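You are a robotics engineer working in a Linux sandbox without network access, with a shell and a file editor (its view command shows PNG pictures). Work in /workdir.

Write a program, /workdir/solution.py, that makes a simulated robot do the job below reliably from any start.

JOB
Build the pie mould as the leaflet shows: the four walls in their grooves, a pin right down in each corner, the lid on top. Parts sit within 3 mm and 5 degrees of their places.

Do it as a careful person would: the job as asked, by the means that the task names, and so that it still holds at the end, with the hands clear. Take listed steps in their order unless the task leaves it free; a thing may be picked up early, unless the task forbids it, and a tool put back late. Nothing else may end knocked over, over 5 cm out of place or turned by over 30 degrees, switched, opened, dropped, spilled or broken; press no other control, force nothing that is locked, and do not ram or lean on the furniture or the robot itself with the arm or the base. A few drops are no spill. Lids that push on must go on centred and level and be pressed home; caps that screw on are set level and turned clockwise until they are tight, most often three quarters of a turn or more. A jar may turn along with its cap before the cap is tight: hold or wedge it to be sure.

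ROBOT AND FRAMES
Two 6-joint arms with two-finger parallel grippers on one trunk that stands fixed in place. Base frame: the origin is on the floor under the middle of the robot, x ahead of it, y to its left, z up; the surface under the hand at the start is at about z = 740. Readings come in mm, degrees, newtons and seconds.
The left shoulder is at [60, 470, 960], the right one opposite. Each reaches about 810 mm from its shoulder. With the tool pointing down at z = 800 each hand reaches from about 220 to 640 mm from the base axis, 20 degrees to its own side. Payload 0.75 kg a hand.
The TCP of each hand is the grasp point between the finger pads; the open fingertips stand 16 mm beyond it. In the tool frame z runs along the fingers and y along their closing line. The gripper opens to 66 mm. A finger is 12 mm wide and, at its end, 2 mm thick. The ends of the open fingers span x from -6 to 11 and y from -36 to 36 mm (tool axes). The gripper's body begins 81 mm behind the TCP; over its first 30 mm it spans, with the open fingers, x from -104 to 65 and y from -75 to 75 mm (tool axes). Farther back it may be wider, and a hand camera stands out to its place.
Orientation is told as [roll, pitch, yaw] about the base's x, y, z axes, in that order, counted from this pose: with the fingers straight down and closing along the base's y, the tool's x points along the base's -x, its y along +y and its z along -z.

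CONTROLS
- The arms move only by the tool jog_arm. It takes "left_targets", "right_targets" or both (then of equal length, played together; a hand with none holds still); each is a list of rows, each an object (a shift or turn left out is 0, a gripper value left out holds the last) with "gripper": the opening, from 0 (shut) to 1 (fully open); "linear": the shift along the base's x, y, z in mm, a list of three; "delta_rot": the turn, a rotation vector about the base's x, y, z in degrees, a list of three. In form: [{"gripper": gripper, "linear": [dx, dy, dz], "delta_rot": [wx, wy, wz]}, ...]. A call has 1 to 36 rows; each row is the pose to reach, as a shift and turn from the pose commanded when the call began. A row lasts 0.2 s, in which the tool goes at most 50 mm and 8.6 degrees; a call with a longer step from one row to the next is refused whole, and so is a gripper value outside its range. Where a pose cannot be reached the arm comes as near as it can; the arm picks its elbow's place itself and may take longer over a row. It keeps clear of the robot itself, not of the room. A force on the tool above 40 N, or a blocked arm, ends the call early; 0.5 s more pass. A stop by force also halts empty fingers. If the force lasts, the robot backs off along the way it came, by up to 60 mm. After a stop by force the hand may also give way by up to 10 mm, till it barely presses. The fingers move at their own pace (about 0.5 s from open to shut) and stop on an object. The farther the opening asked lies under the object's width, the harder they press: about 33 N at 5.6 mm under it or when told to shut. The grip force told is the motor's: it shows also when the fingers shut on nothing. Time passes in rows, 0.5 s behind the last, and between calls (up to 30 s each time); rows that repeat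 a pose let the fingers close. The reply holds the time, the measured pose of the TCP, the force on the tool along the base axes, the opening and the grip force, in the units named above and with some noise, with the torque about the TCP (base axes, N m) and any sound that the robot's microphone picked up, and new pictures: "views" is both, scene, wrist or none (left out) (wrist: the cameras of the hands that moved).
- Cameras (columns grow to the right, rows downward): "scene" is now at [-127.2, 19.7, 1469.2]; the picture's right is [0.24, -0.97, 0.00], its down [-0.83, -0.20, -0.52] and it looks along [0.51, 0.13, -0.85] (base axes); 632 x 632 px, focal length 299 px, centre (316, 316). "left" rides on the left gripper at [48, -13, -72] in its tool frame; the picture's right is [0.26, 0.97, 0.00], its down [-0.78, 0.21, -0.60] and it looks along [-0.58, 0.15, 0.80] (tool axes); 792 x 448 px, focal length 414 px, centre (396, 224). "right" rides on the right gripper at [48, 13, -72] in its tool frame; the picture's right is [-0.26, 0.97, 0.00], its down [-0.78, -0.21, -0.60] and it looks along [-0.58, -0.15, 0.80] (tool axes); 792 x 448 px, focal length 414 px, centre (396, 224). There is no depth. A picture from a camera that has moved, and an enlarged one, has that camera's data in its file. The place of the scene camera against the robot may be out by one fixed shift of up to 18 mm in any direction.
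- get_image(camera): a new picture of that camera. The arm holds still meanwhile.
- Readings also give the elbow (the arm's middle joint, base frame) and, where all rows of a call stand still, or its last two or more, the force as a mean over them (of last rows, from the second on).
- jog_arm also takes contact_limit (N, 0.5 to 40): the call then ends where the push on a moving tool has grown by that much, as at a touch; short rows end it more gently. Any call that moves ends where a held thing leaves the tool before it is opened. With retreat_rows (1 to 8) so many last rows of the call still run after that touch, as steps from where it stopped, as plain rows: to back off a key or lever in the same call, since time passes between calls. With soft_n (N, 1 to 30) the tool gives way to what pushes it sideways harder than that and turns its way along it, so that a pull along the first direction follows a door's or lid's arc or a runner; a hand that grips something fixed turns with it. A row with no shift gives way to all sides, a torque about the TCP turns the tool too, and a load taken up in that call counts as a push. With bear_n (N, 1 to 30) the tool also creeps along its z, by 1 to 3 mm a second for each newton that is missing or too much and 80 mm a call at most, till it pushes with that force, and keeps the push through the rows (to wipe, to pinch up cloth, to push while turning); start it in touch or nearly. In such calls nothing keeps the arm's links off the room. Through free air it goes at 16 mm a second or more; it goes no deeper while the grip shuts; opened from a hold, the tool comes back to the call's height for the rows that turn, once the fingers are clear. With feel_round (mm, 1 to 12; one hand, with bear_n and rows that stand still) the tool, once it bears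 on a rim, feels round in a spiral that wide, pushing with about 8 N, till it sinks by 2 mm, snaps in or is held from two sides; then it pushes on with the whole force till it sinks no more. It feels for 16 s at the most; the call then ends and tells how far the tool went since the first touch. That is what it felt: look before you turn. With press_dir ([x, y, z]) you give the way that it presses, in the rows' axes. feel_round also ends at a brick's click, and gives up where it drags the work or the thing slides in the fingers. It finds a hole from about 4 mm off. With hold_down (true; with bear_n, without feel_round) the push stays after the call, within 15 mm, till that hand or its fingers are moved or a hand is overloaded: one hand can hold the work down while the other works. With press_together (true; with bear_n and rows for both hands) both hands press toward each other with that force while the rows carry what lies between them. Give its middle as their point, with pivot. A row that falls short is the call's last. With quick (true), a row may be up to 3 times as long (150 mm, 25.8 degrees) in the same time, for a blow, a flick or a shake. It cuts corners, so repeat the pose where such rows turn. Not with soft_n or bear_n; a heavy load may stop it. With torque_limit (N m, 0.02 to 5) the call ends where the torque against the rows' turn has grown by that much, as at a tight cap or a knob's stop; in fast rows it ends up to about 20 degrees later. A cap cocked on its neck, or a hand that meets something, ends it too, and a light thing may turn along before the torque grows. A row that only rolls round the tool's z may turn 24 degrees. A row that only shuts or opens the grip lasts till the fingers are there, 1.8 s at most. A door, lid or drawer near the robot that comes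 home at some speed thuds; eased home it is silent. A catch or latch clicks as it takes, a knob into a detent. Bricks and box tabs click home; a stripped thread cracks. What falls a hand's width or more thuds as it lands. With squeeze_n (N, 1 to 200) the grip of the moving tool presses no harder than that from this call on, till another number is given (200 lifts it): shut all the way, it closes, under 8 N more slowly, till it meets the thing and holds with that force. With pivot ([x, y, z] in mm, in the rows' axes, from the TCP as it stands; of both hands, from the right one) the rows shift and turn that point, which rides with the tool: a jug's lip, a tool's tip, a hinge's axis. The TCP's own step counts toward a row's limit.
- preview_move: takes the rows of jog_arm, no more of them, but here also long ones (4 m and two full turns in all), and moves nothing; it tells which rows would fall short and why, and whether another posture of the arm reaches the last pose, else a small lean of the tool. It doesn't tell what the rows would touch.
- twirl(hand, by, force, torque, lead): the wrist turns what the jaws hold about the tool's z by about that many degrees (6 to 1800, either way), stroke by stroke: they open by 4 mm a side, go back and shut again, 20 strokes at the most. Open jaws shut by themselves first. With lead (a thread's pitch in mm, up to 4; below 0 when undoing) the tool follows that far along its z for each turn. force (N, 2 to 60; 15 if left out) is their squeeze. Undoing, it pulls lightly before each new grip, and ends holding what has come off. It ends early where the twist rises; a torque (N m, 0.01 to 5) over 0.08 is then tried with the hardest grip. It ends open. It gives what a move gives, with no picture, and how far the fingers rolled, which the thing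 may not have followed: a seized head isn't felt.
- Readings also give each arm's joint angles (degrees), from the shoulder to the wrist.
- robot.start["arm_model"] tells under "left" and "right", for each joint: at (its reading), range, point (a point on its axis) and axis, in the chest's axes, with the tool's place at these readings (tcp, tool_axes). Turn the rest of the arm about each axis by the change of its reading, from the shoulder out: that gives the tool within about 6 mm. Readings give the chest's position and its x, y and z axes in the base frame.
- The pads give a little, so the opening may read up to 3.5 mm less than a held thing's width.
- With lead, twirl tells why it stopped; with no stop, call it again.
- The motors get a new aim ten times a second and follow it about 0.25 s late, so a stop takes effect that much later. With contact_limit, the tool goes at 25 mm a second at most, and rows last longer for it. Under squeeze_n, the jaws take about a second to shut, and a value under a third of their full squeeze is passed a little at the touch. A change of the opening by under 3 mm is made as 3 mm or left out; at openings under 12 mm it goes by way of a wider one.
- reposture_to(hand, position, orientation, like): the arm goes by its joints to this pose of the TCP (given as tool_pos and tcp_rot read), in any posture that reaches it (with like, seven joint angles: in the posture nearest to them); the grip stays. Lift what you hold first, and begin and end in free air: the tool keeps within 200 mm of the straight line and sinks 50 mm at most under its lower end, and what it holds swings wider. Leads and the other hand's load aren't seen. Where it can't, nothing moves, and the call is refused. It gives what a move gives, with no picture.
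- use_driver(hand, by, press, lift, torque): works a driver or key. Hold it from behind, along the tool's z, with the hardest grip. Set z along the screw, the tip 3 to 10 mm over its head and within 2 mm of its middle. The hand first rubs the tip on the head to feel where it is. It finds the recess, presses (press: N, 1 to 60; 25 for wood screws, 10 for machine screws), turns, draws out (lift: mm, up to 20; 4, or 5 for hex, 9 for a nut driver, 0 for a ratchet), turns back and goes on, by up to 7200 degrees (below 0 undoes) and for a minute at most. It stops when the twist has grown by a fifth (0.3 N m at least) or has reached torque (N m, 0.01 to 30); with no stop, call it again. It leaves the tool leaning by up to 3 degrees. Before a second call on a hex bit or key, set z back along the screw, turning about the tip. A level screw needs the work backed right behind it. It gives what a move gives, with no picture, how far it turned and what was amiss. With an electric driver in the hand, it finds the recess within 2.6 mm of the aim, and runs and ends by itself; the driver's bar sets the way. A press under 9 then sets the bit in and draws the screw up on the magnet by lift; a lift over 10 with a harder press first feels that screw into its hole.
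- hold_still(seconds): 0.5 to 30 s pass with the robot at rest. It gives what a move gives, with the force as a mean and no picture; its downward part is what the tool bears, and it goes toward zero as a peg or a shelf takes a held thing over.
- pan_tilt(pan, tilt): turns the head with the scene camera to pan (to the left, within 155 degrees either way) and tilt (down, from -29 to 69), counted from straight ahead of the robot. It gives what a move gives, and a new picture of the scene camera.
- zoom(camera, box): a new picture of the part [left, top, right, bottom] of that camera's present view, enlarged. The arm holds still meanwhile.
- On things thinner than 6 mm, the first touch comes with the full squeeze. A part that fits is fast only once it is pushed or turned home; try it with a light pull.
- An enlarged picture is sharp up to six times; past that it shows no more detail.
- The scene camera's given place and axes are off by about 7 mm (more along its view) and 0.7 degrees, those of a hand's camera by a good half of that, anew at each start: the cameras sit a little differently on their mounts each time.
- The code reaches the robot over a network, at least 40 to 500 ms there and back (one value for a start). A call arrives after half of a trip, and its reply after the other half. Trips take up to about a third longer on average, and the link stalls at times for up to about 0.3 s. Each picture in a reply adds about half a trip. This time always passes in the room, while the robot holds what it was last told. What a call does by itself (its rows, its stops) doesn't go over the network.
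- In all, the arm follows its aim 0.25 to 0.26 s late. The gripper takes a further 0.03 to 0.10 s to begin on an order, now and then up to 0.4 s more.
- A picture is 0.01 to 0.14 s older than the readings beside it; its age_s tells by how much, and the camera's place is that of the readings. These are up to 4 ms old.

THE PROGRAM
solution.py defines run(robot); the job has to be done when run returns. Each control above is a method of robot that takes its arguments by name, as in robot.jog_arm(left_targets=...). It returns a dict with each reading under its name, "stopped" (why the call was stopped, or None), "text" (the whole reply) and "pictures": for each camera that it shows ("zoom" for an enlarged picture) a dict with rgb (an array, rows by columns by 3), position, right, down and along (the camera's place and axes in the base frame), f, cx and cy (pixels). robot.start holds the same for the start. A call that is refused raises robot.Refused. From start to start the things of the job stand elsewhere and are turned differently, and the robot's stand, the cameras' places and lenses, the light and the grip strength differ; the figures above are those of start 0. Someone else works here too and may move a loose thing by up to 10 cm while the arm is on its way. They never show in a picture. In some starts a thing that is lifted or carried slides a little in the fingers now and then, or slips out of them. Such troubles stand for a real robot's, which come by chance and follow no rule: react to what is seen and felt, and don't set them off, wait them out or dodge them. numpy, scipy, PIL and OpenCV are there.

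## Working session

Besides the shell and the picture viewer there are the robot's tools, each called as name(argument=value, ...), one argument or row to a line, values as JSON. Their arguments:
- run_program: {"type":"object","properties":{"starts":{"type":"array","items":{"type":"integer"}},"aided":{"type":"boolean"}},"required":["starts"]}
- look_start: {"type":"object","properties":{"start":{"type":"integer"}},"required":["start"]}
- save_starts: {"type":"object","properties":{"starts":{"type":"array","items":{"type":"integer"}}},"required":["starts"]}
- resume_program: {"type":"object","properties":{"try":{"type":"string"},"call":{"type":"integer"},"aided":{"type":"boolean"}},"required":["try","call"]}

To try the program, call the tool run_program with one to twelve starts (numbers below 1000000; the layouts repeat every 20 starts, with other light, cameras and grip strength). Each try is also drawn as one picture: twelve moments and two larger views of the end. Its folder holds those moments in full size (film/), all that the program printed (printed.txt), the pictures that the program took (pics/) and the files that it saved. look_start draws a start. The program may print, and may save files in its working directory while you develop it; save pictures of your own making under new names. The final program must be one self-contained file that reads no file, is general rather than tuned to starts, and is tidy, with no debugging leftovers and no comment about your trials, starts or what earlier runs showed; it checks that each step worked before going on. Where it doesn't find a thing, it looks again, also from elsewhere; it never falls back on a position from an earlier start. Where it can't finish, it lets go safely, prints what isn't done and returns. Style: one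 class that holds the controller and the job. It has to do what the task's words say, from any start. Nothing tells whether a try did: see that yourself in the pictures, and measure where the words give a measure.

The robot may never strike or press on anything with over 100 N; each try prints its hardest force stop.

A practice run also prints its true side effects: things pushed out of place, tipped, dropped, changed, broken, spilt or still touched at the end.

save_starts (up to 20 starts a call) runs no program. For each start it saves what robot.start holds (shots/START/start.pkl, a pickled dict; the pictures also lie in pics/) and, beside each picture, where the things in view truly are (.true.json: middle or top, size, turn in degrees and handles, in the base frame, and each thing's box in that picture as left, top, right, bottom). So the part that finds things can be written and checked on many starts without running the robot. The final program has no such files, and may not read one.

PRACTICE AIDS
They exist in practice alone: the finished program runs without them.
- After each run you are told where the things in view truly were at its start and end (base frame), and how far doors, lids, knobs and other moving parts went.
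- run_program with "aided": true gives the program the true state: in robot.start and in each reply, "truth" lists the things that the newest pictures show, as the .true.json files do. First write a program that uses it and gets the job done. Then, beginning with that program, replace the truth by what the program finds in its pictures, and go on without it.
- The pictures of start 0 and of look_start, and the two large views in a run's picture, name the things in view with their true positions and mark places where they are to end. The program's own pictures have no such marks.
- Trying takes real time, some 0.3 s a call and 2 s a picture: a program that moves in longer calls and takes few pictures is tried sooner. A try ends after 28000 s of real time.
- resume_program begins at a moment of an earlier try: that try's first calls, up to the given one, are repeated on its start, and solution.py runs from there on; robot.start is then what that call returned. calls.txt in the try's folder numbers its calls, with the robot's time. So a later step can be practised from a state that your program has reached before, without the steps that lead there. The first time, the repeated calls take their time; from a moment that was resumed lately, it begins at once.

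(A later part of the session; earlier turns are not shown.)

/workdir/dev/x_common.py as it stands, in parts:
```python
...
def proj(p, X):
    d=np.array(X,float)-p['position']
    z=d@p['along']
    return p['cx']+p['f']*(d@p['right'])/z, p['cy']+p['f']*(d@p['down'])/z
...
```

View /tmp/m.png

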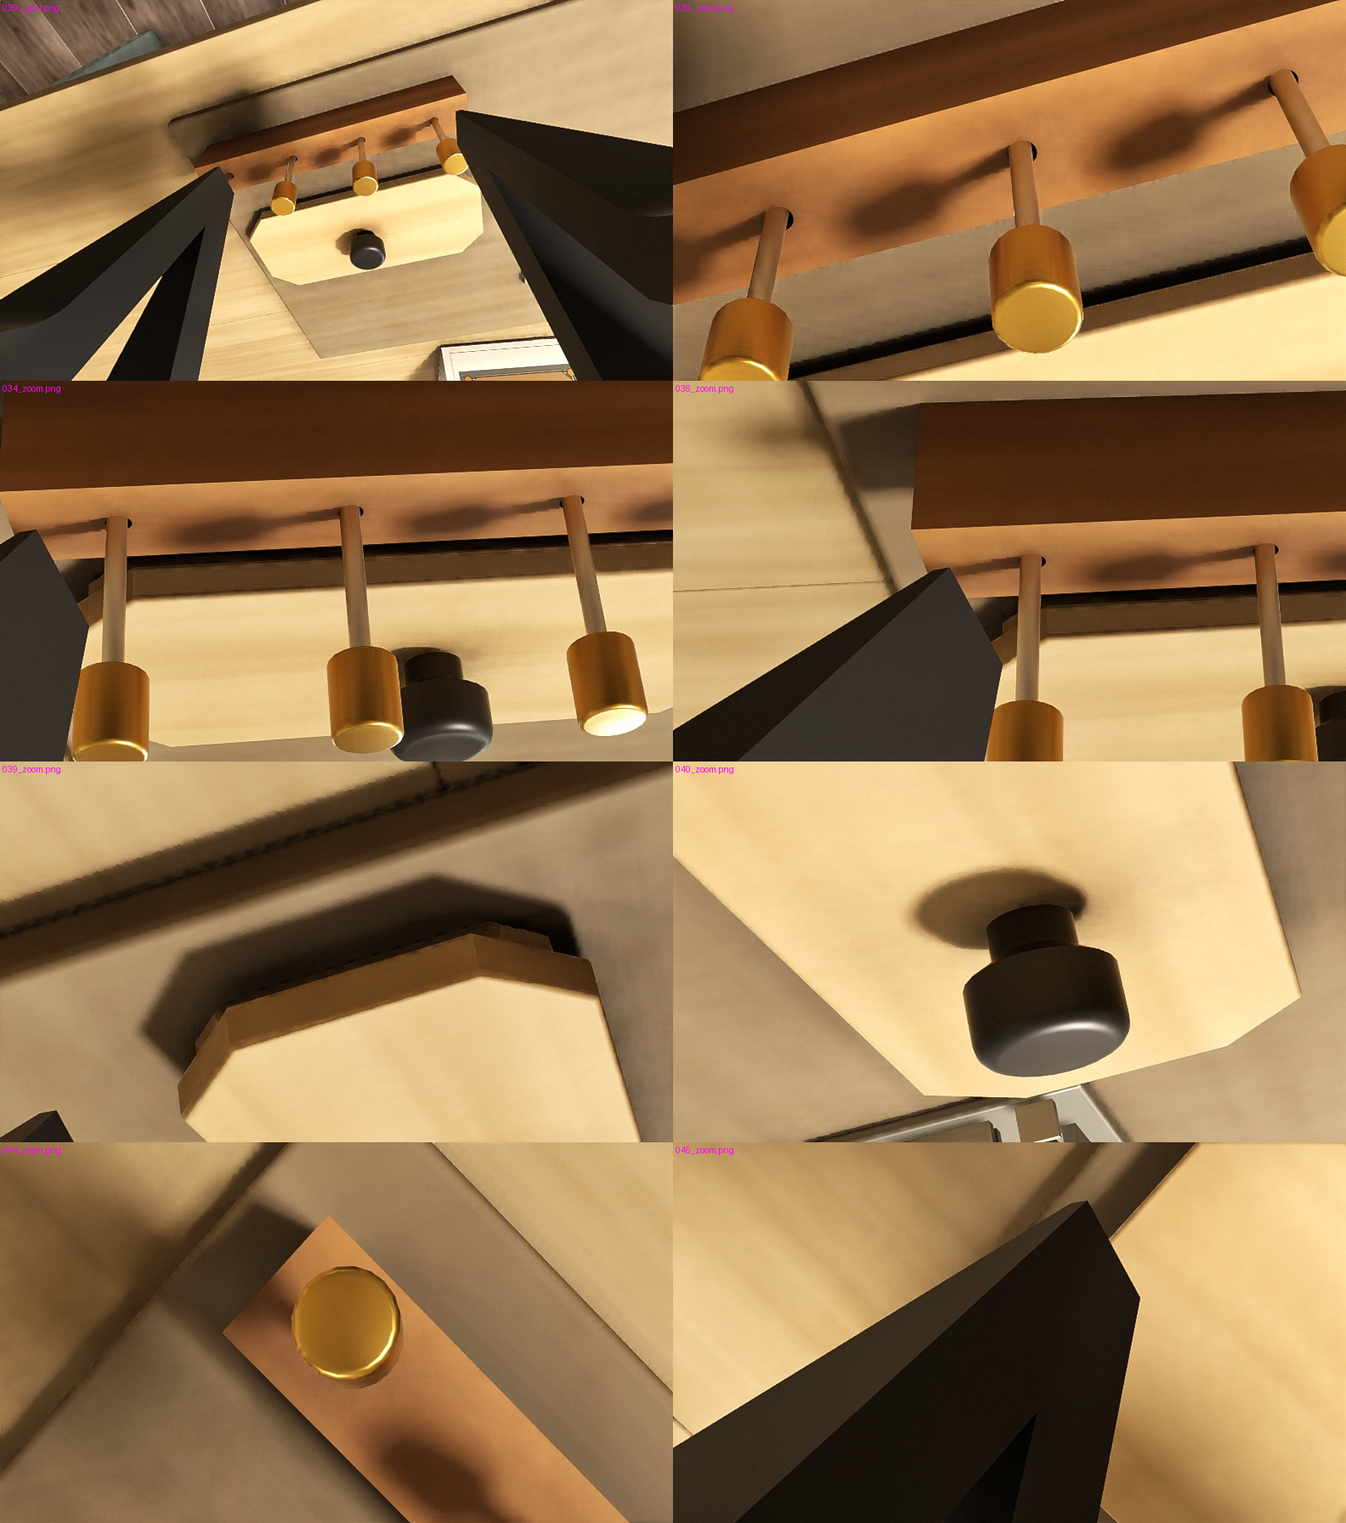

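```bash
cd /workdir; cat > dev/vis0.py <<'EOF'
# offline toolkit for measuring the geometry
import numpy as np, cv2, json, glob
from PIL import Image
from scipy.spatial import ConvexHull
from scipy.spatial.transform import Rotation as Rot
def T_(R=None,t=(0,0,0)):
    T=np.eye(4); T[:3,:3]=np.eye(3) if R is None else R; T[:3,3]=t; return T
def ex(d): return T_(Rot.from_rotvec(d[3:],degrees=True).as_matrix(),d[:3])
def lg(T): return np.r_[T[:3,3],Rot.from_matrix(T[:3,:3]).as_rotvec(degrees=True)]
def ap(T,P): return P@T[:3,:3].T+T[:3,3]
inv=np.linalg.inv
class Shape:
    def __init__(s,solid=True): s.segs=[]; s.tubes=[]; s.solids=[]; s.solid=solid
    def line(s,*P): s.segs+= [(a,b) for a,b in zip(P,P[1:])]
    def loop(s,P): s.line(*P,P[0])
    def hull(s,P,sh=0.15):
        if not s.solid: return
        P=np.array(P,float); E=np.unique(ConvexHull(P).equations.round(6),axis=0); E[:,3]+=sh
        s.solids.append(E)
    def prism(s,P,v):
        P=np.array(P,float); Q=P+v; s.loop(list(P)); s.loop(list(Q))
        for a,b in zip(P,Q): s.line(a,b)
        s.hull(np.r_[P,Q])
    def box(s,x0,x1,y0,y1,z0,z1): s.prism([(x0,y0,z0),(x1,y0,z0),(x1,y1,z0),(x0,y1,z0)],(0,0,z1-z0))
    def circle(s,x,y,z,r,n=20):
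        a=np.arange(n)*2*np.pi/n; return np.c_[x+r*np.cos(a),y+r*np.sin(a),np.full(n,z)]
    def ring(s,x,y,z,r): s.loop(list(s.circle(x,y,z,r*1.008)))
    def tube(s,x,y,r,z0,z1,top=True,bot=True):
        s.tubes.append((x,y,r,z0,z1))
        if bot: s.ring(x,y,z0,r)
        if top: s.ring(x,y,z1,r)
        s.hull(np.r_[s.circle(x,y,z0,r,12),s.circle(x,y,z1,r,12)])
    def outline(s,c):
        out=[np.array(s.segs,float).reshape(-1,2,3)]
        for x,y,r,z0,z1 in s.tubes:
            d=c[:2]-(x,y); a=np.arctan2(d[1],d[0]); b=np.arccos(min(1,r/np.hypot(*d)))
            for e in (a-b,a+b):
                p=(x+r*np.cos(e),y+r*np.sin(e)); out.append([[(*p,z0),(*p,z1)]])
        return np.concatenate(out)
G0=dict(bx=54,by=104,bz=3.5,gap=2.,rt=5.,rm=3.5,rh1=10.,rh=14.,ll=75.,sl=25.,sg=96.,st=99.,sm=97.5,sw=5.,sh1=10.,sh=14.,gx=40.,gy=90.,
 bdx0=-200,bdx1=140,bdy=345,bdz=-12,pbx=12.,pby=85.,pbz=30.,pbcx=-165.,pbcy=-237.5,rky=20.,rkz=14.,rk0=2.,rk1=7.,
 wt=1.5,wl=83.5,ws=33.5,wh=72.,kr=5.5,kz0=35.5,kz1=36.5,kh=2.5,kc=4.3,kd=2.,wch=2.,
 pr=2.,hr=6.5,hz=64.,hz1=79.5,lx=43.,ly=93.,lcx=27.,lcy=77.,lz0=8.,lz1=16.,nr=7.,nz=26.,br=13.,bz1=41.)
def shapes(G,solid=True):
    g=type('g',(),G); S={}
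    s=S['kit']=Shape(solid)
    s.loop([(-g.bx,-g.by,g.bz),(g.bx,-g.by,g.bz),(g.bx,g.by,g.bz),(-g.bx,g.by,g.bz)]); s.hull([(a*g.bx,b*g.by,z) for a in(-1,1) for b in(-1,1) for z in (0,g.bz)])
    prof=[(g.gap,4),(g.rt,4),(g.rt,g.rh),(g.rm,g.rh),(g.gap,g.rh1)]
    for a in(-1,1):
        for b in(-1,1):
            s.prism([(a*g.gx+b*u,-g.ll,z) for u,z in prof],(0,2*g.ll,0))
            s.prism([(-g.sl,a*g.gy+b*u,z) for u,z in prof],(2*g.sl,0,0))
            s.prism([(a*g.gx-g.sw,b*u,z) for u,z in [(g.sg,4),(g.st,4),(g.st,g.sh),(g.sm,g.sh),(g.sg,g.sh1)]],(2*g.sw,0,0))
    s.box(g.bdx0,g.bdx1,-g.bdy,g.bdy,g.bdz,0)
    s.box(g.pbcx-g.pbx,g.pbcx+g.pbx,g.pbcy-g.pby,g.pbcy+g.pby,0,g.pbz)
    for x,y in RACKS:
        for b in (-1,1): s.box(x+b*g.rk0,x+b*g.rk1,y-g.rky,y+g.rky,0,g.rkz)
    for name,half,k,z0,z1 in (('long',g.wl,90,0,g.kz0),('short',g.ws,40,g.kz1,g.wh)):
        s=S[name]=Shape(solid)
        c=g.wch if name=='long' else 0.01
        s.prism([(-g.wt,y,z) for y,z in [(-half,0),(half,0),(half,g.wh-c),(half-c,g.wh),(-half+c,g.wh),(-half,g.wh-c)]],(2*g.wt,0,0))
        for b in(-1,1):
            s.tube(0,b*k,g.kr,z0,z1); s.ring(0,b*k,z1,g.kc)
    s=S['pin']=Shape(solid); s.tube(0,0,g.pr,0,g.hz,False,False); s.tube(0,0,g.hr,g.hz,g.hz1)
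    s=S['lid']=Shape(solid)
    o=[(g.lx,g.lcy),(g.lcx,g.ly),(-g.lcx,g.ly),(-g.lx,g.lcy)]; o+=[(-a,-b) for a,b in o]
    s.prism([(a,b,g.lz0) for a,b in o],(0,0,g.lz1-g.lz0))
    s.tube(0,0,g.nr,g.lz1,g.nz,False); s.tube(0,0,g.br,g.nz,g.bz1)
    return S
RACKS=[(-165,235),(-105,235),(-45,295),(-45,173)]
def home():
    B=[('kit',np.eye(4))]
    for i,(x,y) in enumerate(RACKS): B.append(('long' if i<2 else 'short',T_(t=(x,y,0))))
    for i in range(4): B.append(('pin',T_(t=(-165.5,-170-45*i,0))))
    B.append(('lid',T_(t=(-70,-235,0))))
    return B
class View:
    def __init__(s,path,origin):
        j=json.load(open(path.replace('.png','.json'))); s.path=path
        s.rgb=np.array(Image.open(path).convert('RGB')); s.H,s.W=s.rgb.shape[:2]
        R=np.c_[j['right'],j['down'],j['along']]; u,_,v=np.linalg.svd(R)
        s.T0=T_(u@v,np.array(j['position'])-origin); s.T=s.T0.copy()
        s.f,s.cx,s.cy=j['f'],j['cx'],j['cy']
        im=np.sqrt(s.rgb.astype(np.float32)+12)*2
        im=cv2.GaussianBlur(im,(0,0),0.8)
        s.gx=cv2.Scharr(im,-1,1,0)/32; s.gy=cv2.Scharr(im,-1,0,1)/32
        s.mask=None
    def proj(s,P,T=None):
        Q=ap(inv(s.T if T is None else T),P); return np.c_[s.cx+s.f*Q[:,0]/Q[:,2],s.cy+s.f*Q[:,1]/Q[:,2]]
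def hidden(c,P,solids):
    h=np.zeros(len(P),bool); D=P-c
    for E in solids:
        num=-(E[:,:3]@c+E[:,3]); den=D@E[:,:3].T
        with np.errstate(all='ignore'): t=num/den
        a=np.where(den<0,t,0).max(1); b=np.where(den>0,t,1).min(1)
        h|=a<b
    return h
def samples(v,S,B,step=5,margin=0):
    c=v.T[:3,3]; out=[]
    for k,(n,T) in enumerate(B):
        seg=S[n].outline(ap(inv(T),c[None])[0]); Q=ap(inv(v.T)@T,seg)
        N=np.array([(v.f,0,v.cx+margin),(-v.f,0,v.W-v.cx+margin),(0,v.f,v.cy+margin),(0,-v.f,v.H-v.cy+margin)])
        a=Q[:,0]@N.T; b=Q[:,1]@N.T
        with np.errstate(all='ignore'): t=a/(a-b)
        t0=np.where(a<0,np.where(b<0,2,t),0).max(1); t1=np.where(b<0,t,1).min(1)
        i=np.nonzero(t1>t0)[0]
        A=Q[i,0]+t0[i,None]*(Q[i,1]-Q[i,0]); Bq=Q[i,0]+t1[i,None]*(Q[i,1]-Q[i,0])
        L=v.f*np.linalg.norm(A[:,:2]/A[:,2:]-Bq[:,:2]/Bq[:,2:],axis=1)
        m=np.floor(L/step+(i*0.618)%1).astype(int)
        idx=np.repeat(i,m); fr=np.concatenate([(np.arange(q)+.5)/q for q in m]+[[]])
        fr=t0[idx]+fr*(t1-t0)[idx]
        P=ap(T,seg[idx,0]+fr[:,None]*(seg[idx,1]-seg[idx,0])); d=(seg[idx,1]-seg[idx,0])@T[:3,:3].T
        out.append((np.full(len(idx),k),idx,fr,P,d/np.linalg.norm(d,axis=1)[:,None]))
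    k,idx,fr,P,d=[np.concatenate(x) for x in zip(*out)]
    h=np.zeros(len(P),bool)
    for n,T in B:
        Ti=inv(T); h|=hidden(ap(Ti,c[None])[0],ap(Ti,P),S[n].solids)
    uv=v.proj(P)
    if v.mask is not None: h|=v.mask[np.clip(uv[:,1].astype(int),0,v.H-1),np.clip(uv[:,0].astype(int),0,v.W-1)]>0
    k,idx,fr,P,d,uv=[x[~h] for x in (k,idx,fr,P,d,uv)]
    t=v.proj(P+0.05*d)-uv; t/=np.linalg.norm(t,axis=1)[:,None]
    return dict(k=k,idx=idx,fr=fr,P=P,uv=uv,n=np.c_[-t[:,1],t[:,0]])
def profile(v,uv,n,R):
    s=np.arange(-R,R+1); t=np.c_[n[:,1],-n[:,0]]; gn=0; gt=0
    for o in (-1.5,0,1.5):
        m=((uv+o*t-.5)[:,None]+s[None,:,None]*n[:,None]).astype(np.float32)
        gx=cv2.remap(v.gx,m,None,cv2.INTER_LINEAR); gy=cv2.remap(v.gy,m,None,cv2.INTER_LINEAR)
        gn=gn+gx*n[:,0,None,None]+gy*n[:,1,None,None]; gt=gt+gx*t[:,0,None,None]+gy*t[:,1,None,None]
    return np.linalg.norm(gn,axis=2)/3,np.linalg.norm(gt,axis=2)/3
def cands(v,uv,n,R):
    g,gt=profile(v,uv,n,R)
    a,b,c=g[:,:-2],g[:,1:-1],g[:,2:]
    pk=(b>a)&(b>=c); e=np.maximum(b-2*gt[:,1:-1],0)
    w=np.where(pk,e*e/(e*e+0.5**2),0)
    pos=np.arange(-R+1,R)+np.where(pk,0.5*(a-c)/np.minimum(a-2*b+c,-1e-6),0)
    return pos,w
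def jcam(v,P,n):
    Q=ap(inv(v.T),P); z=Q[:,2]
    gq=np.c_[n[:,0]/z,n[:,1]/z,-(n[:,0]*Q[:,0]+n[:,1]*Q[:,1])/z**2]*v.f
    return -np.c_[gq,np.cross(Q,gq)*np.pi/180],gq@v.T[:3,:3].T
def assign(pos,w,pred,sig):
    d=pos-pred[:,None]; p=w*np.exp(-d*d/(2*sig*sig)); sp=p.sum(1)
    return (p*pos).sum(1)/(sp+1e-9),sp/(sp+0.15),np.log1p(sp/0.15)
def refine(v,S,B,sigs=(4,3,2,1.5,1.2,1,1),prior=(15,15,15,4,4,4)):
    for rep in range(2):
        m=samples(v,S,B)
        if len(m['P'])<10: return 0,0
        pos,w=cands(v,m['uv'],m['n'],14); J,_=jcam(v,m['P'],m['n']); x=np.zeros(6); Pi=np.diag(1/np.array(prior,float)**2)
        for sg in (sigs if rep==0 else (1.5,1,1)):
            for it in range(3):
                z,c,sc=assign(pos,w,J@x,sg); W=c/(sg*sg*4)
                x=np.linalg.solve(J.T@(J*W[:,None])+Pi,J.T@(W*z))
        v.T=v.T@ex(x)
    return sc.mean(),len(sc)
def omaps(v,down,blur):
    out=[]
    for k in range(12):
        a=k*np.pi/12; gn=np.linalg.norm(v.gx*np.cos(a)+v.gy*np.sin(a),axis=2); gt=np.linalg.norm(-v.gx*np.sin(a)+v.gy*np.cos(a),axis=2)
        e=np.maximum(gn-2*gt,0); e=(e*e/(e*e+.7**2)).astype(np.float32)
        e=cv2.GaussianBlur(e,(0,0),blur)-0.7*cv2.GaussianBlur(e,(0,0),blur*5)
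        out.append(cv2.resize(e,(v.W//down,v.H//down),interpolation=cv2.INTER_AREA))
    return np.array(out)
def search(v,S,B,R=60,down=2,rolls=np.arange(-6,6.1,1.5),dz=(-12,-6,0,6,12),top=8):
    M=np.pad(omaps(v,down,1.5),((0,0),(200,200),(200,200))); r=R//down
    win=np.lib.stride_tricks.sliding_window_view(M,(2*r+1,2*r+1),axis=(1,2))
    m=samples(v,S,B,step=7,margin=20); T0=v.T.copy(); hyp=[]
    o=np.round(np.arctan2(m['n'][:,1],m['n'][:,0])/np.pi*12).astype(int)%12
    for ro in rolls:
        for z in dz:
            T=T0@ex([0,0,z,0,0,ro]); uv=np.clip((v.proj(m['P'],T)/down).astype(int),-100,[v.W//down+90,v.H//down+90])+200-r
            sc=win[o,uv[:,1],uv[:,0]].sum(0); i,j=np.unravel_index(sc.argmax(),sc.shape)
            hyp.append((sc.max(),T@ex([0,0,0,np.degrees((i-r)*down/v.f),-np.degrees((j-r)*down/v.f),0])))
    hyp.sort(key=lambda h:-h[0]); res=[]
    for _,T in hyp[:top]:
        v.T=T; s,n=refine(v,S,B); res.append((s*n**.5,s,n,v.T))
    b=max(res,key=lambda r:r[0]); v.T=b[3]; return b[1:3]
def overlay(v,S,B,scale=1):
    im=cv2.resize(v.rgb,None,fx=scale,fy=scale,interpolation=cv2.INTER_CUBIC); m=samples(v,S,B,step=4)
    for u in m['uv']*scale-.5: cv2.circle(im,(int(u[0]*16),int(u[1]*16)),10,(0,255,255),-1,cv2.LINE_AA,4)
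    cv2.putText(im,v.path.split('/')[-1],(3,12),0,.45,(255,0,255))
    return im
def sheet(ims,cols,out='/tmp/m.png',scale=1):
    h=max(i.shape[0] for i in ims); w=max(i.shape[1] for i in ims); W=np.zeros((h*((len(ims)+cols-1)//cols),w*cols,3),np.uint8)
    for k,i in enumerate(ims): W[k//cols*h:k//cols*h+i.shape[0],k%cols*w:k%cols*w+i.shape[1]]=i
    if scale!=1: W=cv2.resize(W,None,fx=scale,fy=scale,interpolation=cv2.INTER_AREA)
    Image.fromarray(W).save(out)
EOF
cat > dev/ba1.py <<'EOF'
from vis0 import *
import pickle
S=shapes(G0); B=home()
groups=[]
for run,org in (('003_start0',(410,130,752)),('004_start6',(510,130,752))):
    for f in sorted(glob.glob(f'/workdir/runs/{run}/pics/*.png')):
        n=int(f.split('/')[-1][:3])
        if n==0 or (run[2]=='3' and n>=39): continue
        v=View(f,np.array(org))
        if 'zoom' not in f: groups.append([v])
        else: groups[-1].append(v)
res={}; ims=[]
for g in groups:
    v=g[0]
    if 'scene' in v.path: v=g[-1]
    else: v.mask=cv2.dilate(cv2.morphologyEx((v.rgb.max(2)<75).astype(np.uint8),cv2.MORPH_OPEN,np.ones((25,25))),np.ones((7,7)))
    r=search(v,S,B)
    print(v.path[-28:],np.round(r,2),np.round(lg(inv(v.T0)@v.T),1))
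    for u in g: res[u.path]=v.T
    ims.append(overlay(v,S,B)[:448])
pickle.dump(res,open('ba_init.pkl','wb'))
sheet(ims,3,scale=.8)
EOF
cd dev; time python3 ba1.py
```

```text
003_start0/pics/005_left.png [   1.58 1511.  ] [ 3.5  3.3 -6.6  2.1 -0.8 -2.3]
003_start0/pics/011_left.png [   1.43 1189.  ] [ 1.3  1.5 -2.2  1.7  1.6 -3.2]
003_start0/pics/018_left.png [1.480e+00 1.566e+03] [-2.4 -4.5 -5.3 -1.2  1.1 -3.3]
003_start0/pics/025_left.png [   1.4 1319. ] [-1.3 -6.8 -3.  -0.5 -0.4 -3.1]
003_start0/pics/032_left.png [   1.4 1270. ] [ 2.5 -0.9 -5.5  0.1  2.2 -3.8]
004_start6/pics/003_left.png [   1.41 1138.  ] [-0.7  1.1 -8.9  0.2 -0.9 -1.9]
004_start6/pics/008_left.png [  1.27 959.  ] [ -4.1   3.7 -11.9   0.7  -0.4  -1.6]
004_start6/pics/013_left.png [   1.5 1333. ] [-3.9  0.6 -6.7 -0.9  1.1 -0.3]
004_start6/pics/017_left.png [1.240e+00 1.357e+03] [-3.3  1.3 -7.6 -0.1  1.9  0.4]
004_start6/pics/022_left.png [   1.38 1271.  ] [-2.5 -0.8 -4.8 -1.  -0.5 -0.9]
04_start6/pics/029_right.png [  1.53 768.  ] [ 2.6 -6.6  1.4 -0.7 -1.6  1.4]
04_start6/pics/033_right.png [  1.39 980.  ] [ 0.3 -6.7  2.6 -0.4 -1.1  1.3]
04_start6/pics/038_right.png [   1.32 1219.  ] [ 1.5 -6.4  2.2 -0.  -1.3  1.6]
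04_start6/pics/043_right.png [  1.47 561.  ] [ 0.8 -1.6  0.2  0.8 -1.7  1.3]
004_start6/pics/055_zoom.png [   1.52 1496.  ] [-9.5  3.8  1.9 -0.3  0.6 -0.6]
real	0m18.851s
user	0m17.692s
sys	0m0.816s
```

View /tmp/m.png

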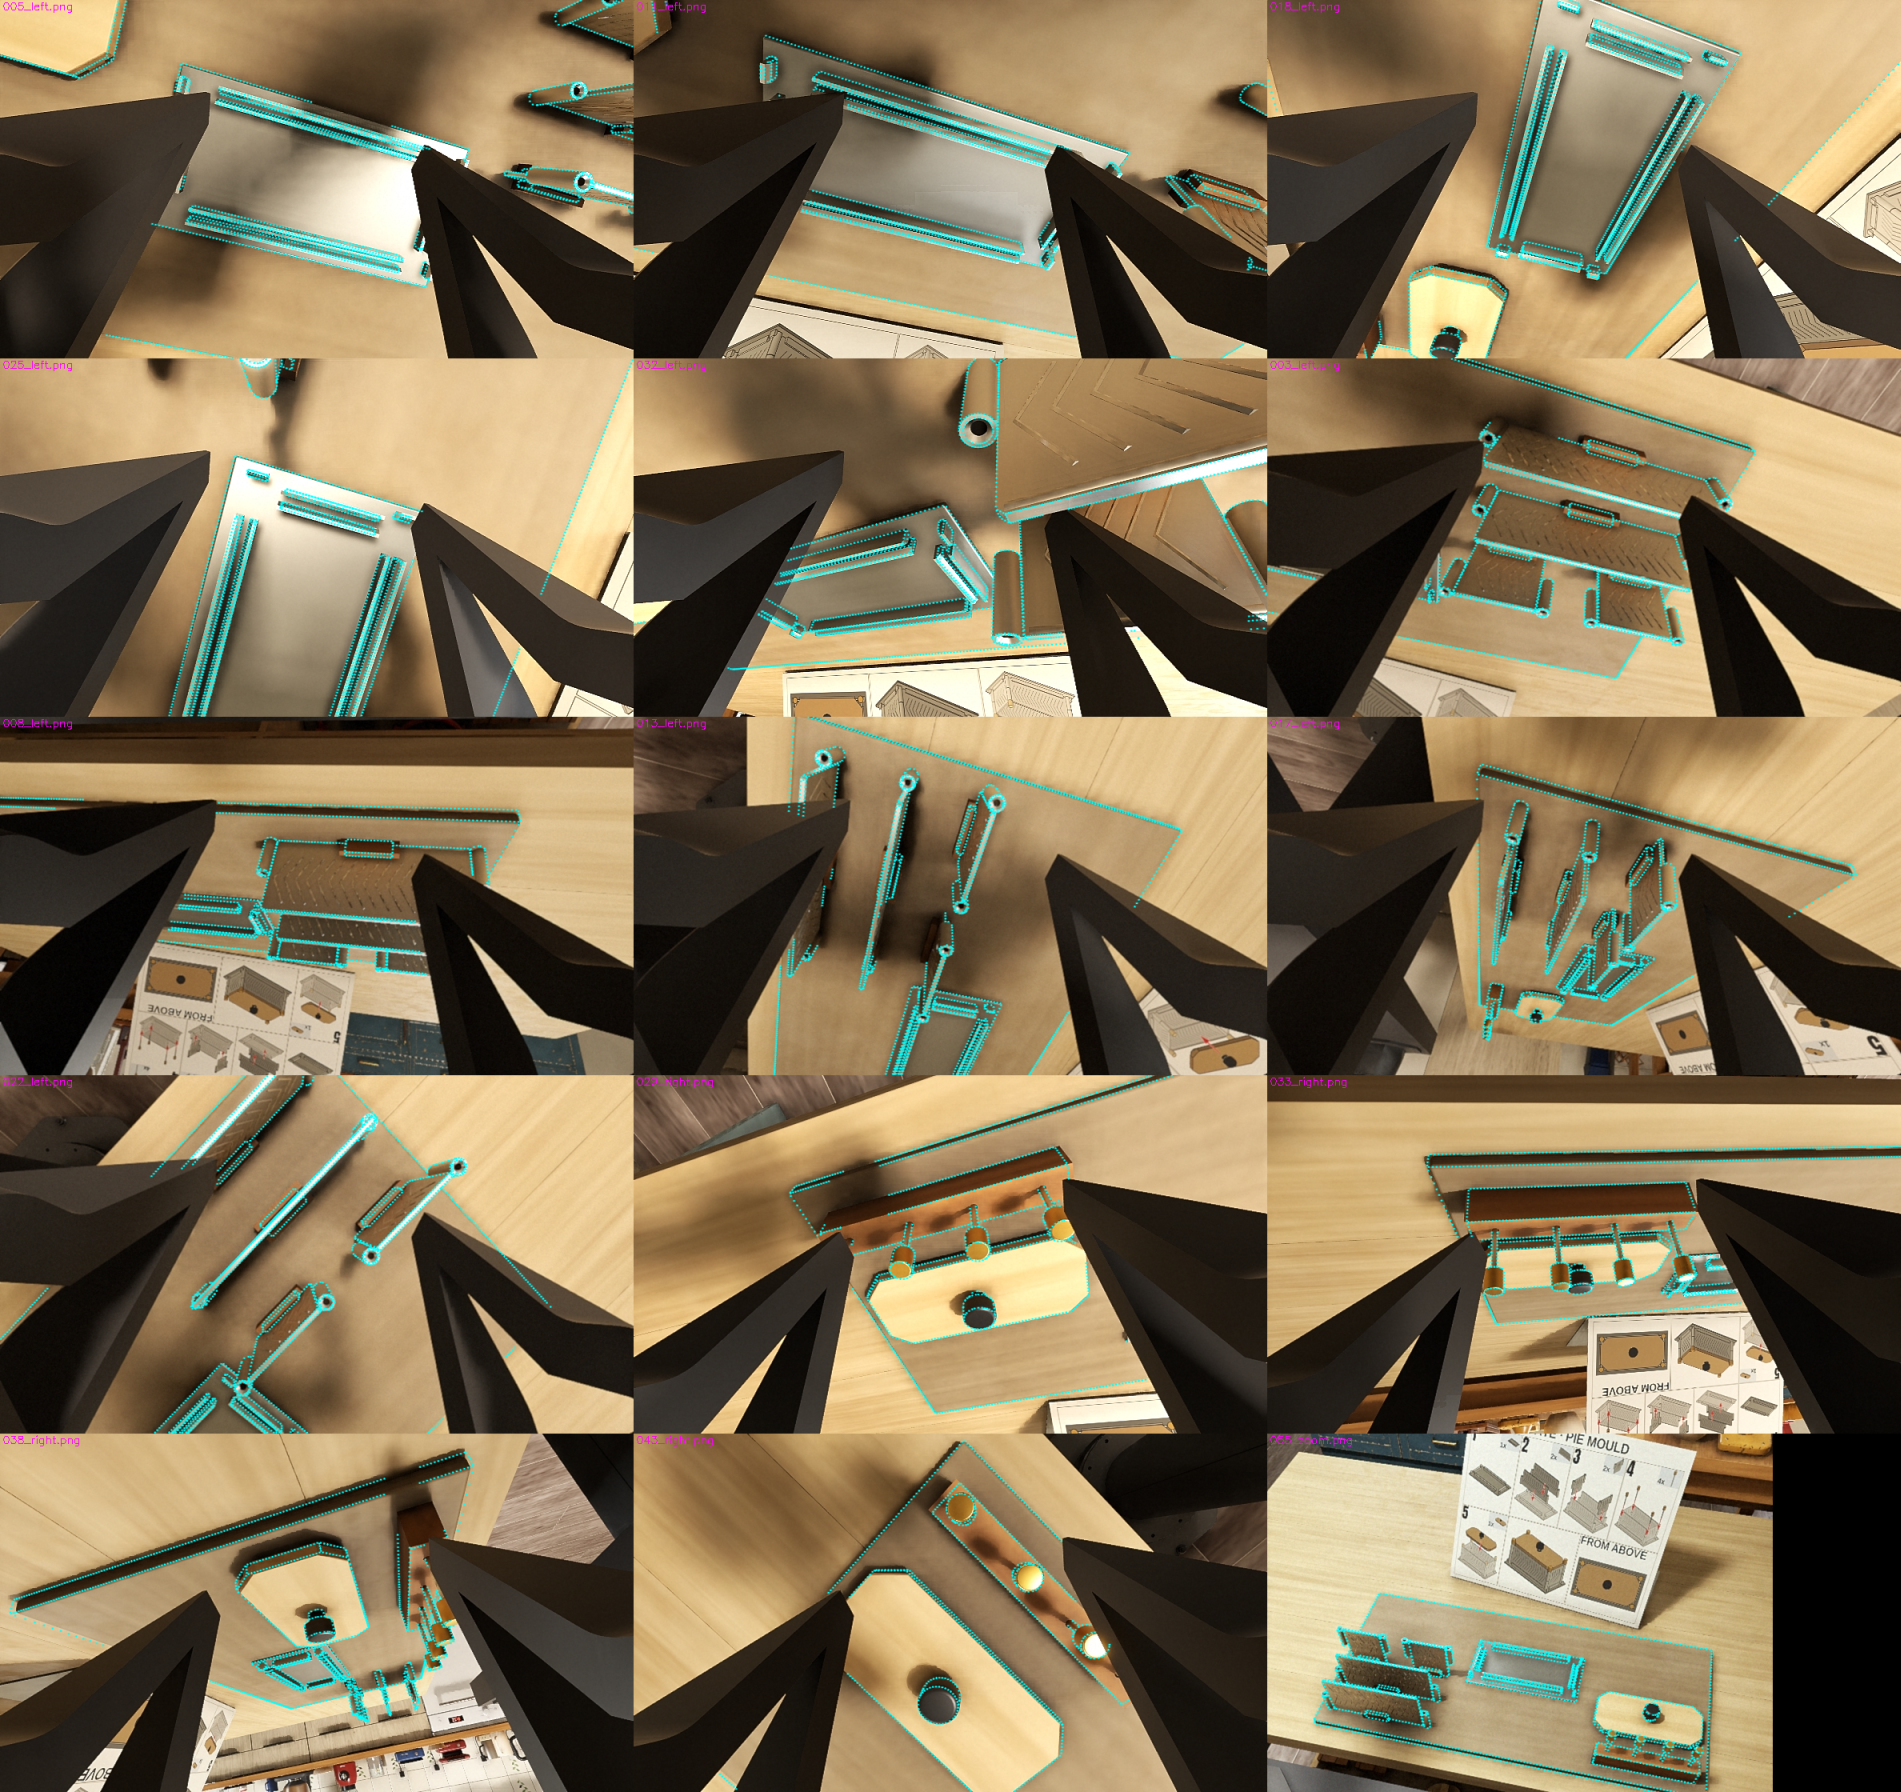

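```bash
cd /workdir/dev; cat > ba2.py <<'EOF'
from vis0 import *
import pickle,sys,os
G=dict(G0); G.update(sl=27,rkz=18,pby=85,hz=63)
init=pickle.load(open('ba_init.pkl','rb'))
if os.path.exists('ba_G.pkl'):
    G1,init,Bs=pickle.load(open('ba_G.pkl','rb')); G.update(G1)
else: Bs=home()
for a in sys.argv[1:]:
    k,v=a.split('='); G[k]=float(v)
B=Bs
groups=[]
for f in init:
    v=View(f,np.array((410,130,752) if '003_s' in f else (510,130,752))); v.T=init[f]
    if 'zoom' not in f: groups.append([v])
    else: groups[-1].append(v)
    b=groups[-1][0]
    if 'scene' not in b.path:
        if v is b: v.mask=cv2.dilate(cv2.morphologyEx((v.rgb.max(2)<75).astype(np.uint8),cv2.MORPH_OPEN,np.ones((25,25))),np.ones((7,7)))
        else:
            s=v.f/b.f; v.mask=cv2.warpAffine(b.mask,np.array([[s,0,v.cx-s*b.cx],[0,s,v.cy-s*b.cy]]),(v.W,v.H))
keys=[k for k in G if k not in ('gx','gy','wh')]; nk=len(keys); nb=len(B)-1; N=nk+6*nb+6*len(groups)
Gs=dict(G); H0=home()
for sgmm in (1.0,0.7,0.5,0.3,0.2,0.15,0.15):
    S=shapes(G); Sd=[shapes({**G,k:G[k]+0.01},False) for k in keys]
    data=[]
    for gi,g in enumerate(groups):
        for v in g:
            m=samples(v,S,B,step=6)
            if len(m['P'])<5: continue
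            J=np.zeros((len(m['P']),N)); Jc,gw=jcam(v,m['P'],m['n']); J[:,nk+6*nb+6*gi:][:,:6]=Jc
            for b,(n,T) in enumerate(B):
                i=np.nonzero(m['k']==b)[0]
                if not len(i): continue
                c=ap(inv(T),v.T[None,:3,3])[0]; gl=gw[i]@T[:3,:3]
                def pts(s):
                    o=s[n].outline(c)[m['idx'][i]]; return o[:,0]+m['fr'][i,None]*(o[:,1]-o[:,0])
                P0=pts(S)
                for q in range(nk): J[i,q]=((pts(Sd[q])-P0)*gl).sum(1)/0.01
                if b: J[i,nk+6*(b-1):nk+6*b]=np.c_[gl,np.cross(P0,gl)*np.pi/180]
            pos,w=cands(v,m['uv'],m['n'],20)
            data.append((J,pos,w,np.maximum(0.9,sgmm*np.linalg.norm(gw,axis=1))))
    pr=np.r_[np.full(nk,2.),np.tile([.3,.3,.02,.5,.5,.3],nb),np.tile([20,20,20,5,5,5],len(groups))]
    for b in range(4): pr[nk+6*b+3]=0.02
    pr[nk+6*8+3:nk+6*8+5]=.02
    x0=np.r_[[Gs[k]-G[k] for k in keys],np.concatenate([lg(inv(T)@T0) for (_,T),(_,T0) in zip(B[1:],H0[1:])]),np.zeros(6*len(groups))]
    x=np.zeros(N)
    for it in range(5):
        A=np.diag(1/pr**2); r=x0/pr**2; tot=0
        for J,pos,w,sg in data:
            z,c,sc=assign(pos,w,J@x,sg[:,None]); W=c/(sg*sg*2); A+=J.T@(J*W[:,None]); r+=J.T@(W*z); tot+=sc.sum()
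        x=np.linalg.solve(A,r)
    for q,k in enumerate(keys): G[k]+=x[q]
    B=[B[0]]+[(n,T@ex(x[nk+6*b:nk+6*b+6])) for b,(n,T) in enumerate(B[1:])]
    for gi,g in enumerate(groups):
        T=g[0].T@ex(x[nk+6*nb+6*gi:][:6])
        for v in g: v.T=T
    print(sgmm,tot)
print(' '.join(f'{k}={G[k]:.2f}' for k in G))
for n,T in B[1:]: print(n,np.round(lg(T),2))
pickle.dump((G,{v.path:v.T for g in groups for v in g},B),open('ba_G.pkl','wb'))
S=shapes(G); V={v.path.split('/')[-3][2]+v.path.split('/')[-1][:3]:v for g in groups for v in g}
sheet([overlay(V[k],S,B) for k in ('3019','3033','4005','4010','4018','4034','4039','4040')],2)
EOF
time python3 ba2.py
```

```text
1.0 75789.14988011209
0.7 73881.37130400931
0.5 70854.81432618965
0.3 67613.21798806987
0.2 65619.42313239122
0.15 64900.738409364174
0.15 64992.47639415525
bx=53.19 by=103.35 bz=2.93 gap=1.78 rt=5.84 rm=3.76 rh1=10.95 rh=14.04 ll=76.04 sl=27.05 sg=96.06 st=100.17 sm=98.08 sw=5.04 sh1=10.98 sh=14.05 gx=40.00 gy=90.00 bdx0=-200.69 bdx1=137.96 bdy=344.77 bdz=-9.18 pbx=12.08 pby=87.83 pbz=30.33 pbcx=-165.15 pbcy=-237.95 rky=24.94 rkz=20.70 rk0=3.50 rk1=9.92 wt=1.59 wl=83.82 ws=33.83 wh=72.00 kr=5.52 kz0=36.06 kz1=36.54 kh=2.50 kc=5.55 kd=2.00 wch=1.97 pr=1.98 hr=6.37 hz=64.82 hz1=80.03 lx=42.64 ly=92.78 lcx=23.81 lcy=74.23 lz0=7.99 lz1=16.96 nr=7.60 nz=28.25 br=13.66 bz1=40.56
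long [-1.6489e+02  2.3516e+02  4.0000e-02 -4.0000e-02  0.0000e+00 -1.3000e-01]
long [-1.0498e+02  2.3505e+02  3.0000e-02 -2.0000e-02  5.0000e-02 -6.0000e-02]
short [-4.494e+01  2.951e+02  2.000e-02  1.000e-02 -4.000e-02  4.000e-02]
short [-4.4980e+01  1.7303e+02  2.0000e-02  0.0000e+00  1.0000e-01  3.0000e-02]
pin [-1.6559e+02 -1.7007e+02  0.0000e+00  1.5000e-01 -5.9000e-01  0.0000e+00]
pin [-1.6547e+02 -2.1528e+02  1.0000e-02  3.6000e-01 -7.0000e-01  0.0000e+00]
pin [-1.6569e+02 -2.6032e+02  0.0000e+00  6.7000e-01 -5.2000e-01 -2.0000e-02]
pin [-1.6566e+02 -3.0566e+02 -2.0000e-02  3.5000e-01 -4.7000e-01 -1.0000e-02]
lid [-7.0260e+01 -2.3525e+02  0.0000e+00 -5.0000e-02 -1.0000e-02 -1.2000e-01]
real	0m24.321s
user	0m26.471s
sys	0m0.685s
```

View /tmp/m.png

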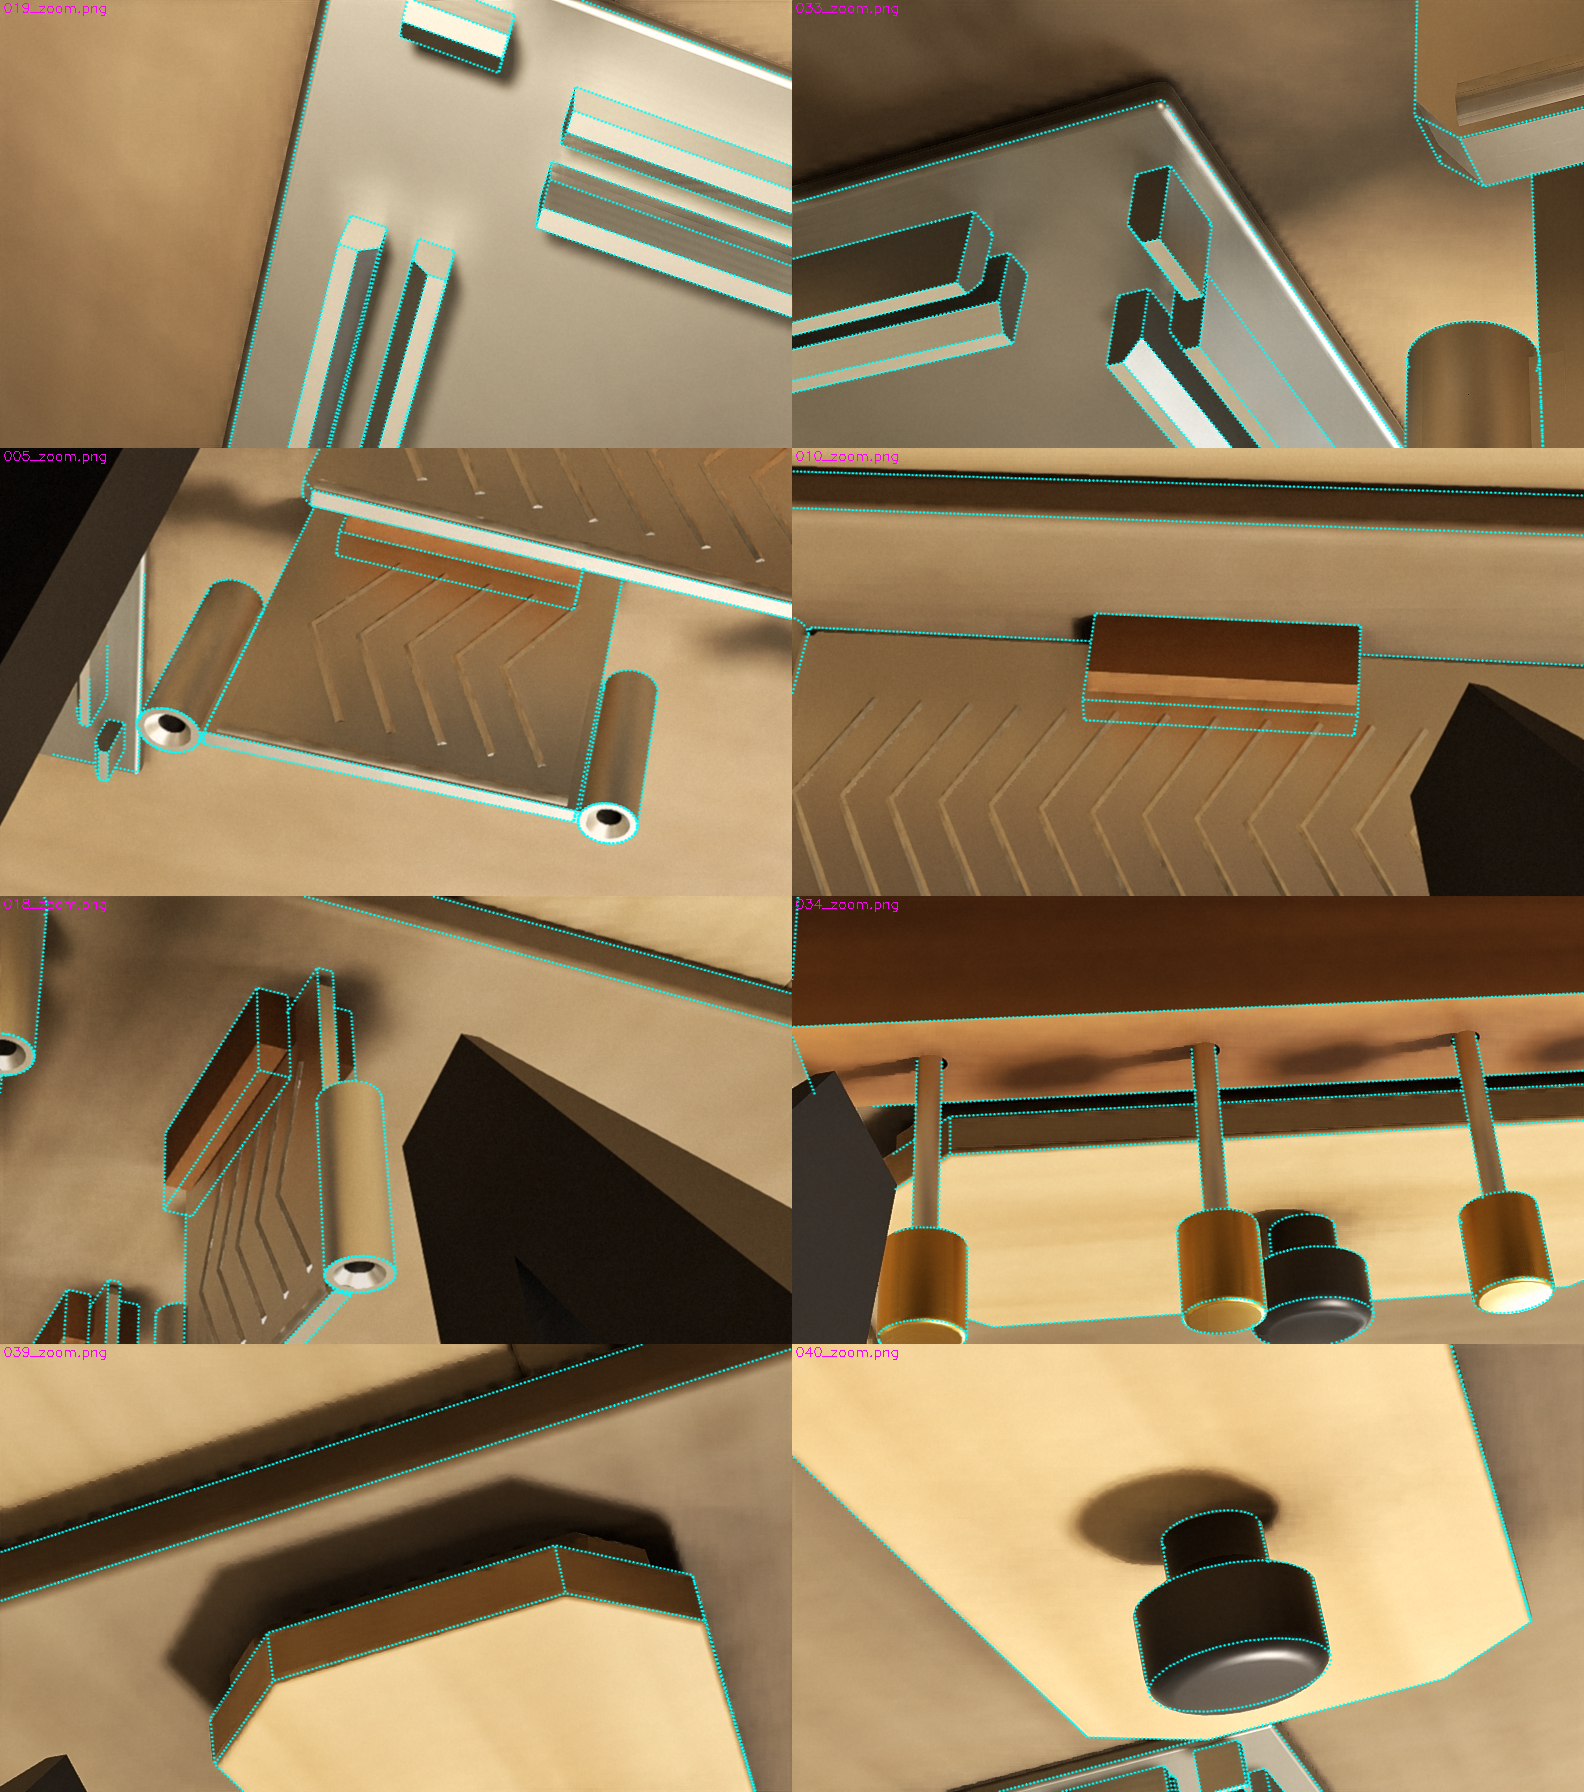

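```bash
cd /workdir/dev; sed -i 's/for sgmm in (1.0,0.7,0.5,0.3,0.2,0.15,0.15)/for sgmm in (0.5,0.3,0.3,0.2,0.15,0.15)/; s/^sheet.*/sheet([overlay(V[k],S,B) for k in ("4023","4014","4018","4010")],2)/' ba2.py; python3 ba2.py rkz=14 rk0=2 rk1=10 kc=4.2 | grep bx=
```

```text
bx=53.18 by=103.35 bz=2.91 gap=1.78 rt=5.84 rm=3.76 rh1=10.96 rh=14.05 ll=76.04 sl=27.04 sg=96.06 st=100.18 sm=98.08 sw=5.03 sh1=10.99 sh=14.06 gx=40.00 gy=90.00 bdx0=-200.69 bdx1=138.01 bdy=344.82 bdz=-9.20 pbx=12.08 pby=87.83 pbz=30.33 pbcx=-165.15 pbcy=-237.98 rky=24.98 rkz=12.65 rk0=2.32 rk1=9.90 wt=1.59 wl=83.81 ws=33.82 wh=72.00 kr=5.52 kz0=36.10 kz1=36.55 kh=2.50 kc=4.09 kd=2.00 wch=1.97 pr=1.98 hr=6.37 hz=64.85 hz1=80.06 lx=42.64 ly=92.78 lcx=23.83 lcy=74.23 lz0=7.99 lz1=16.97 nr=7.60 nz=28.30 br=13.71 bz1=40.46
```

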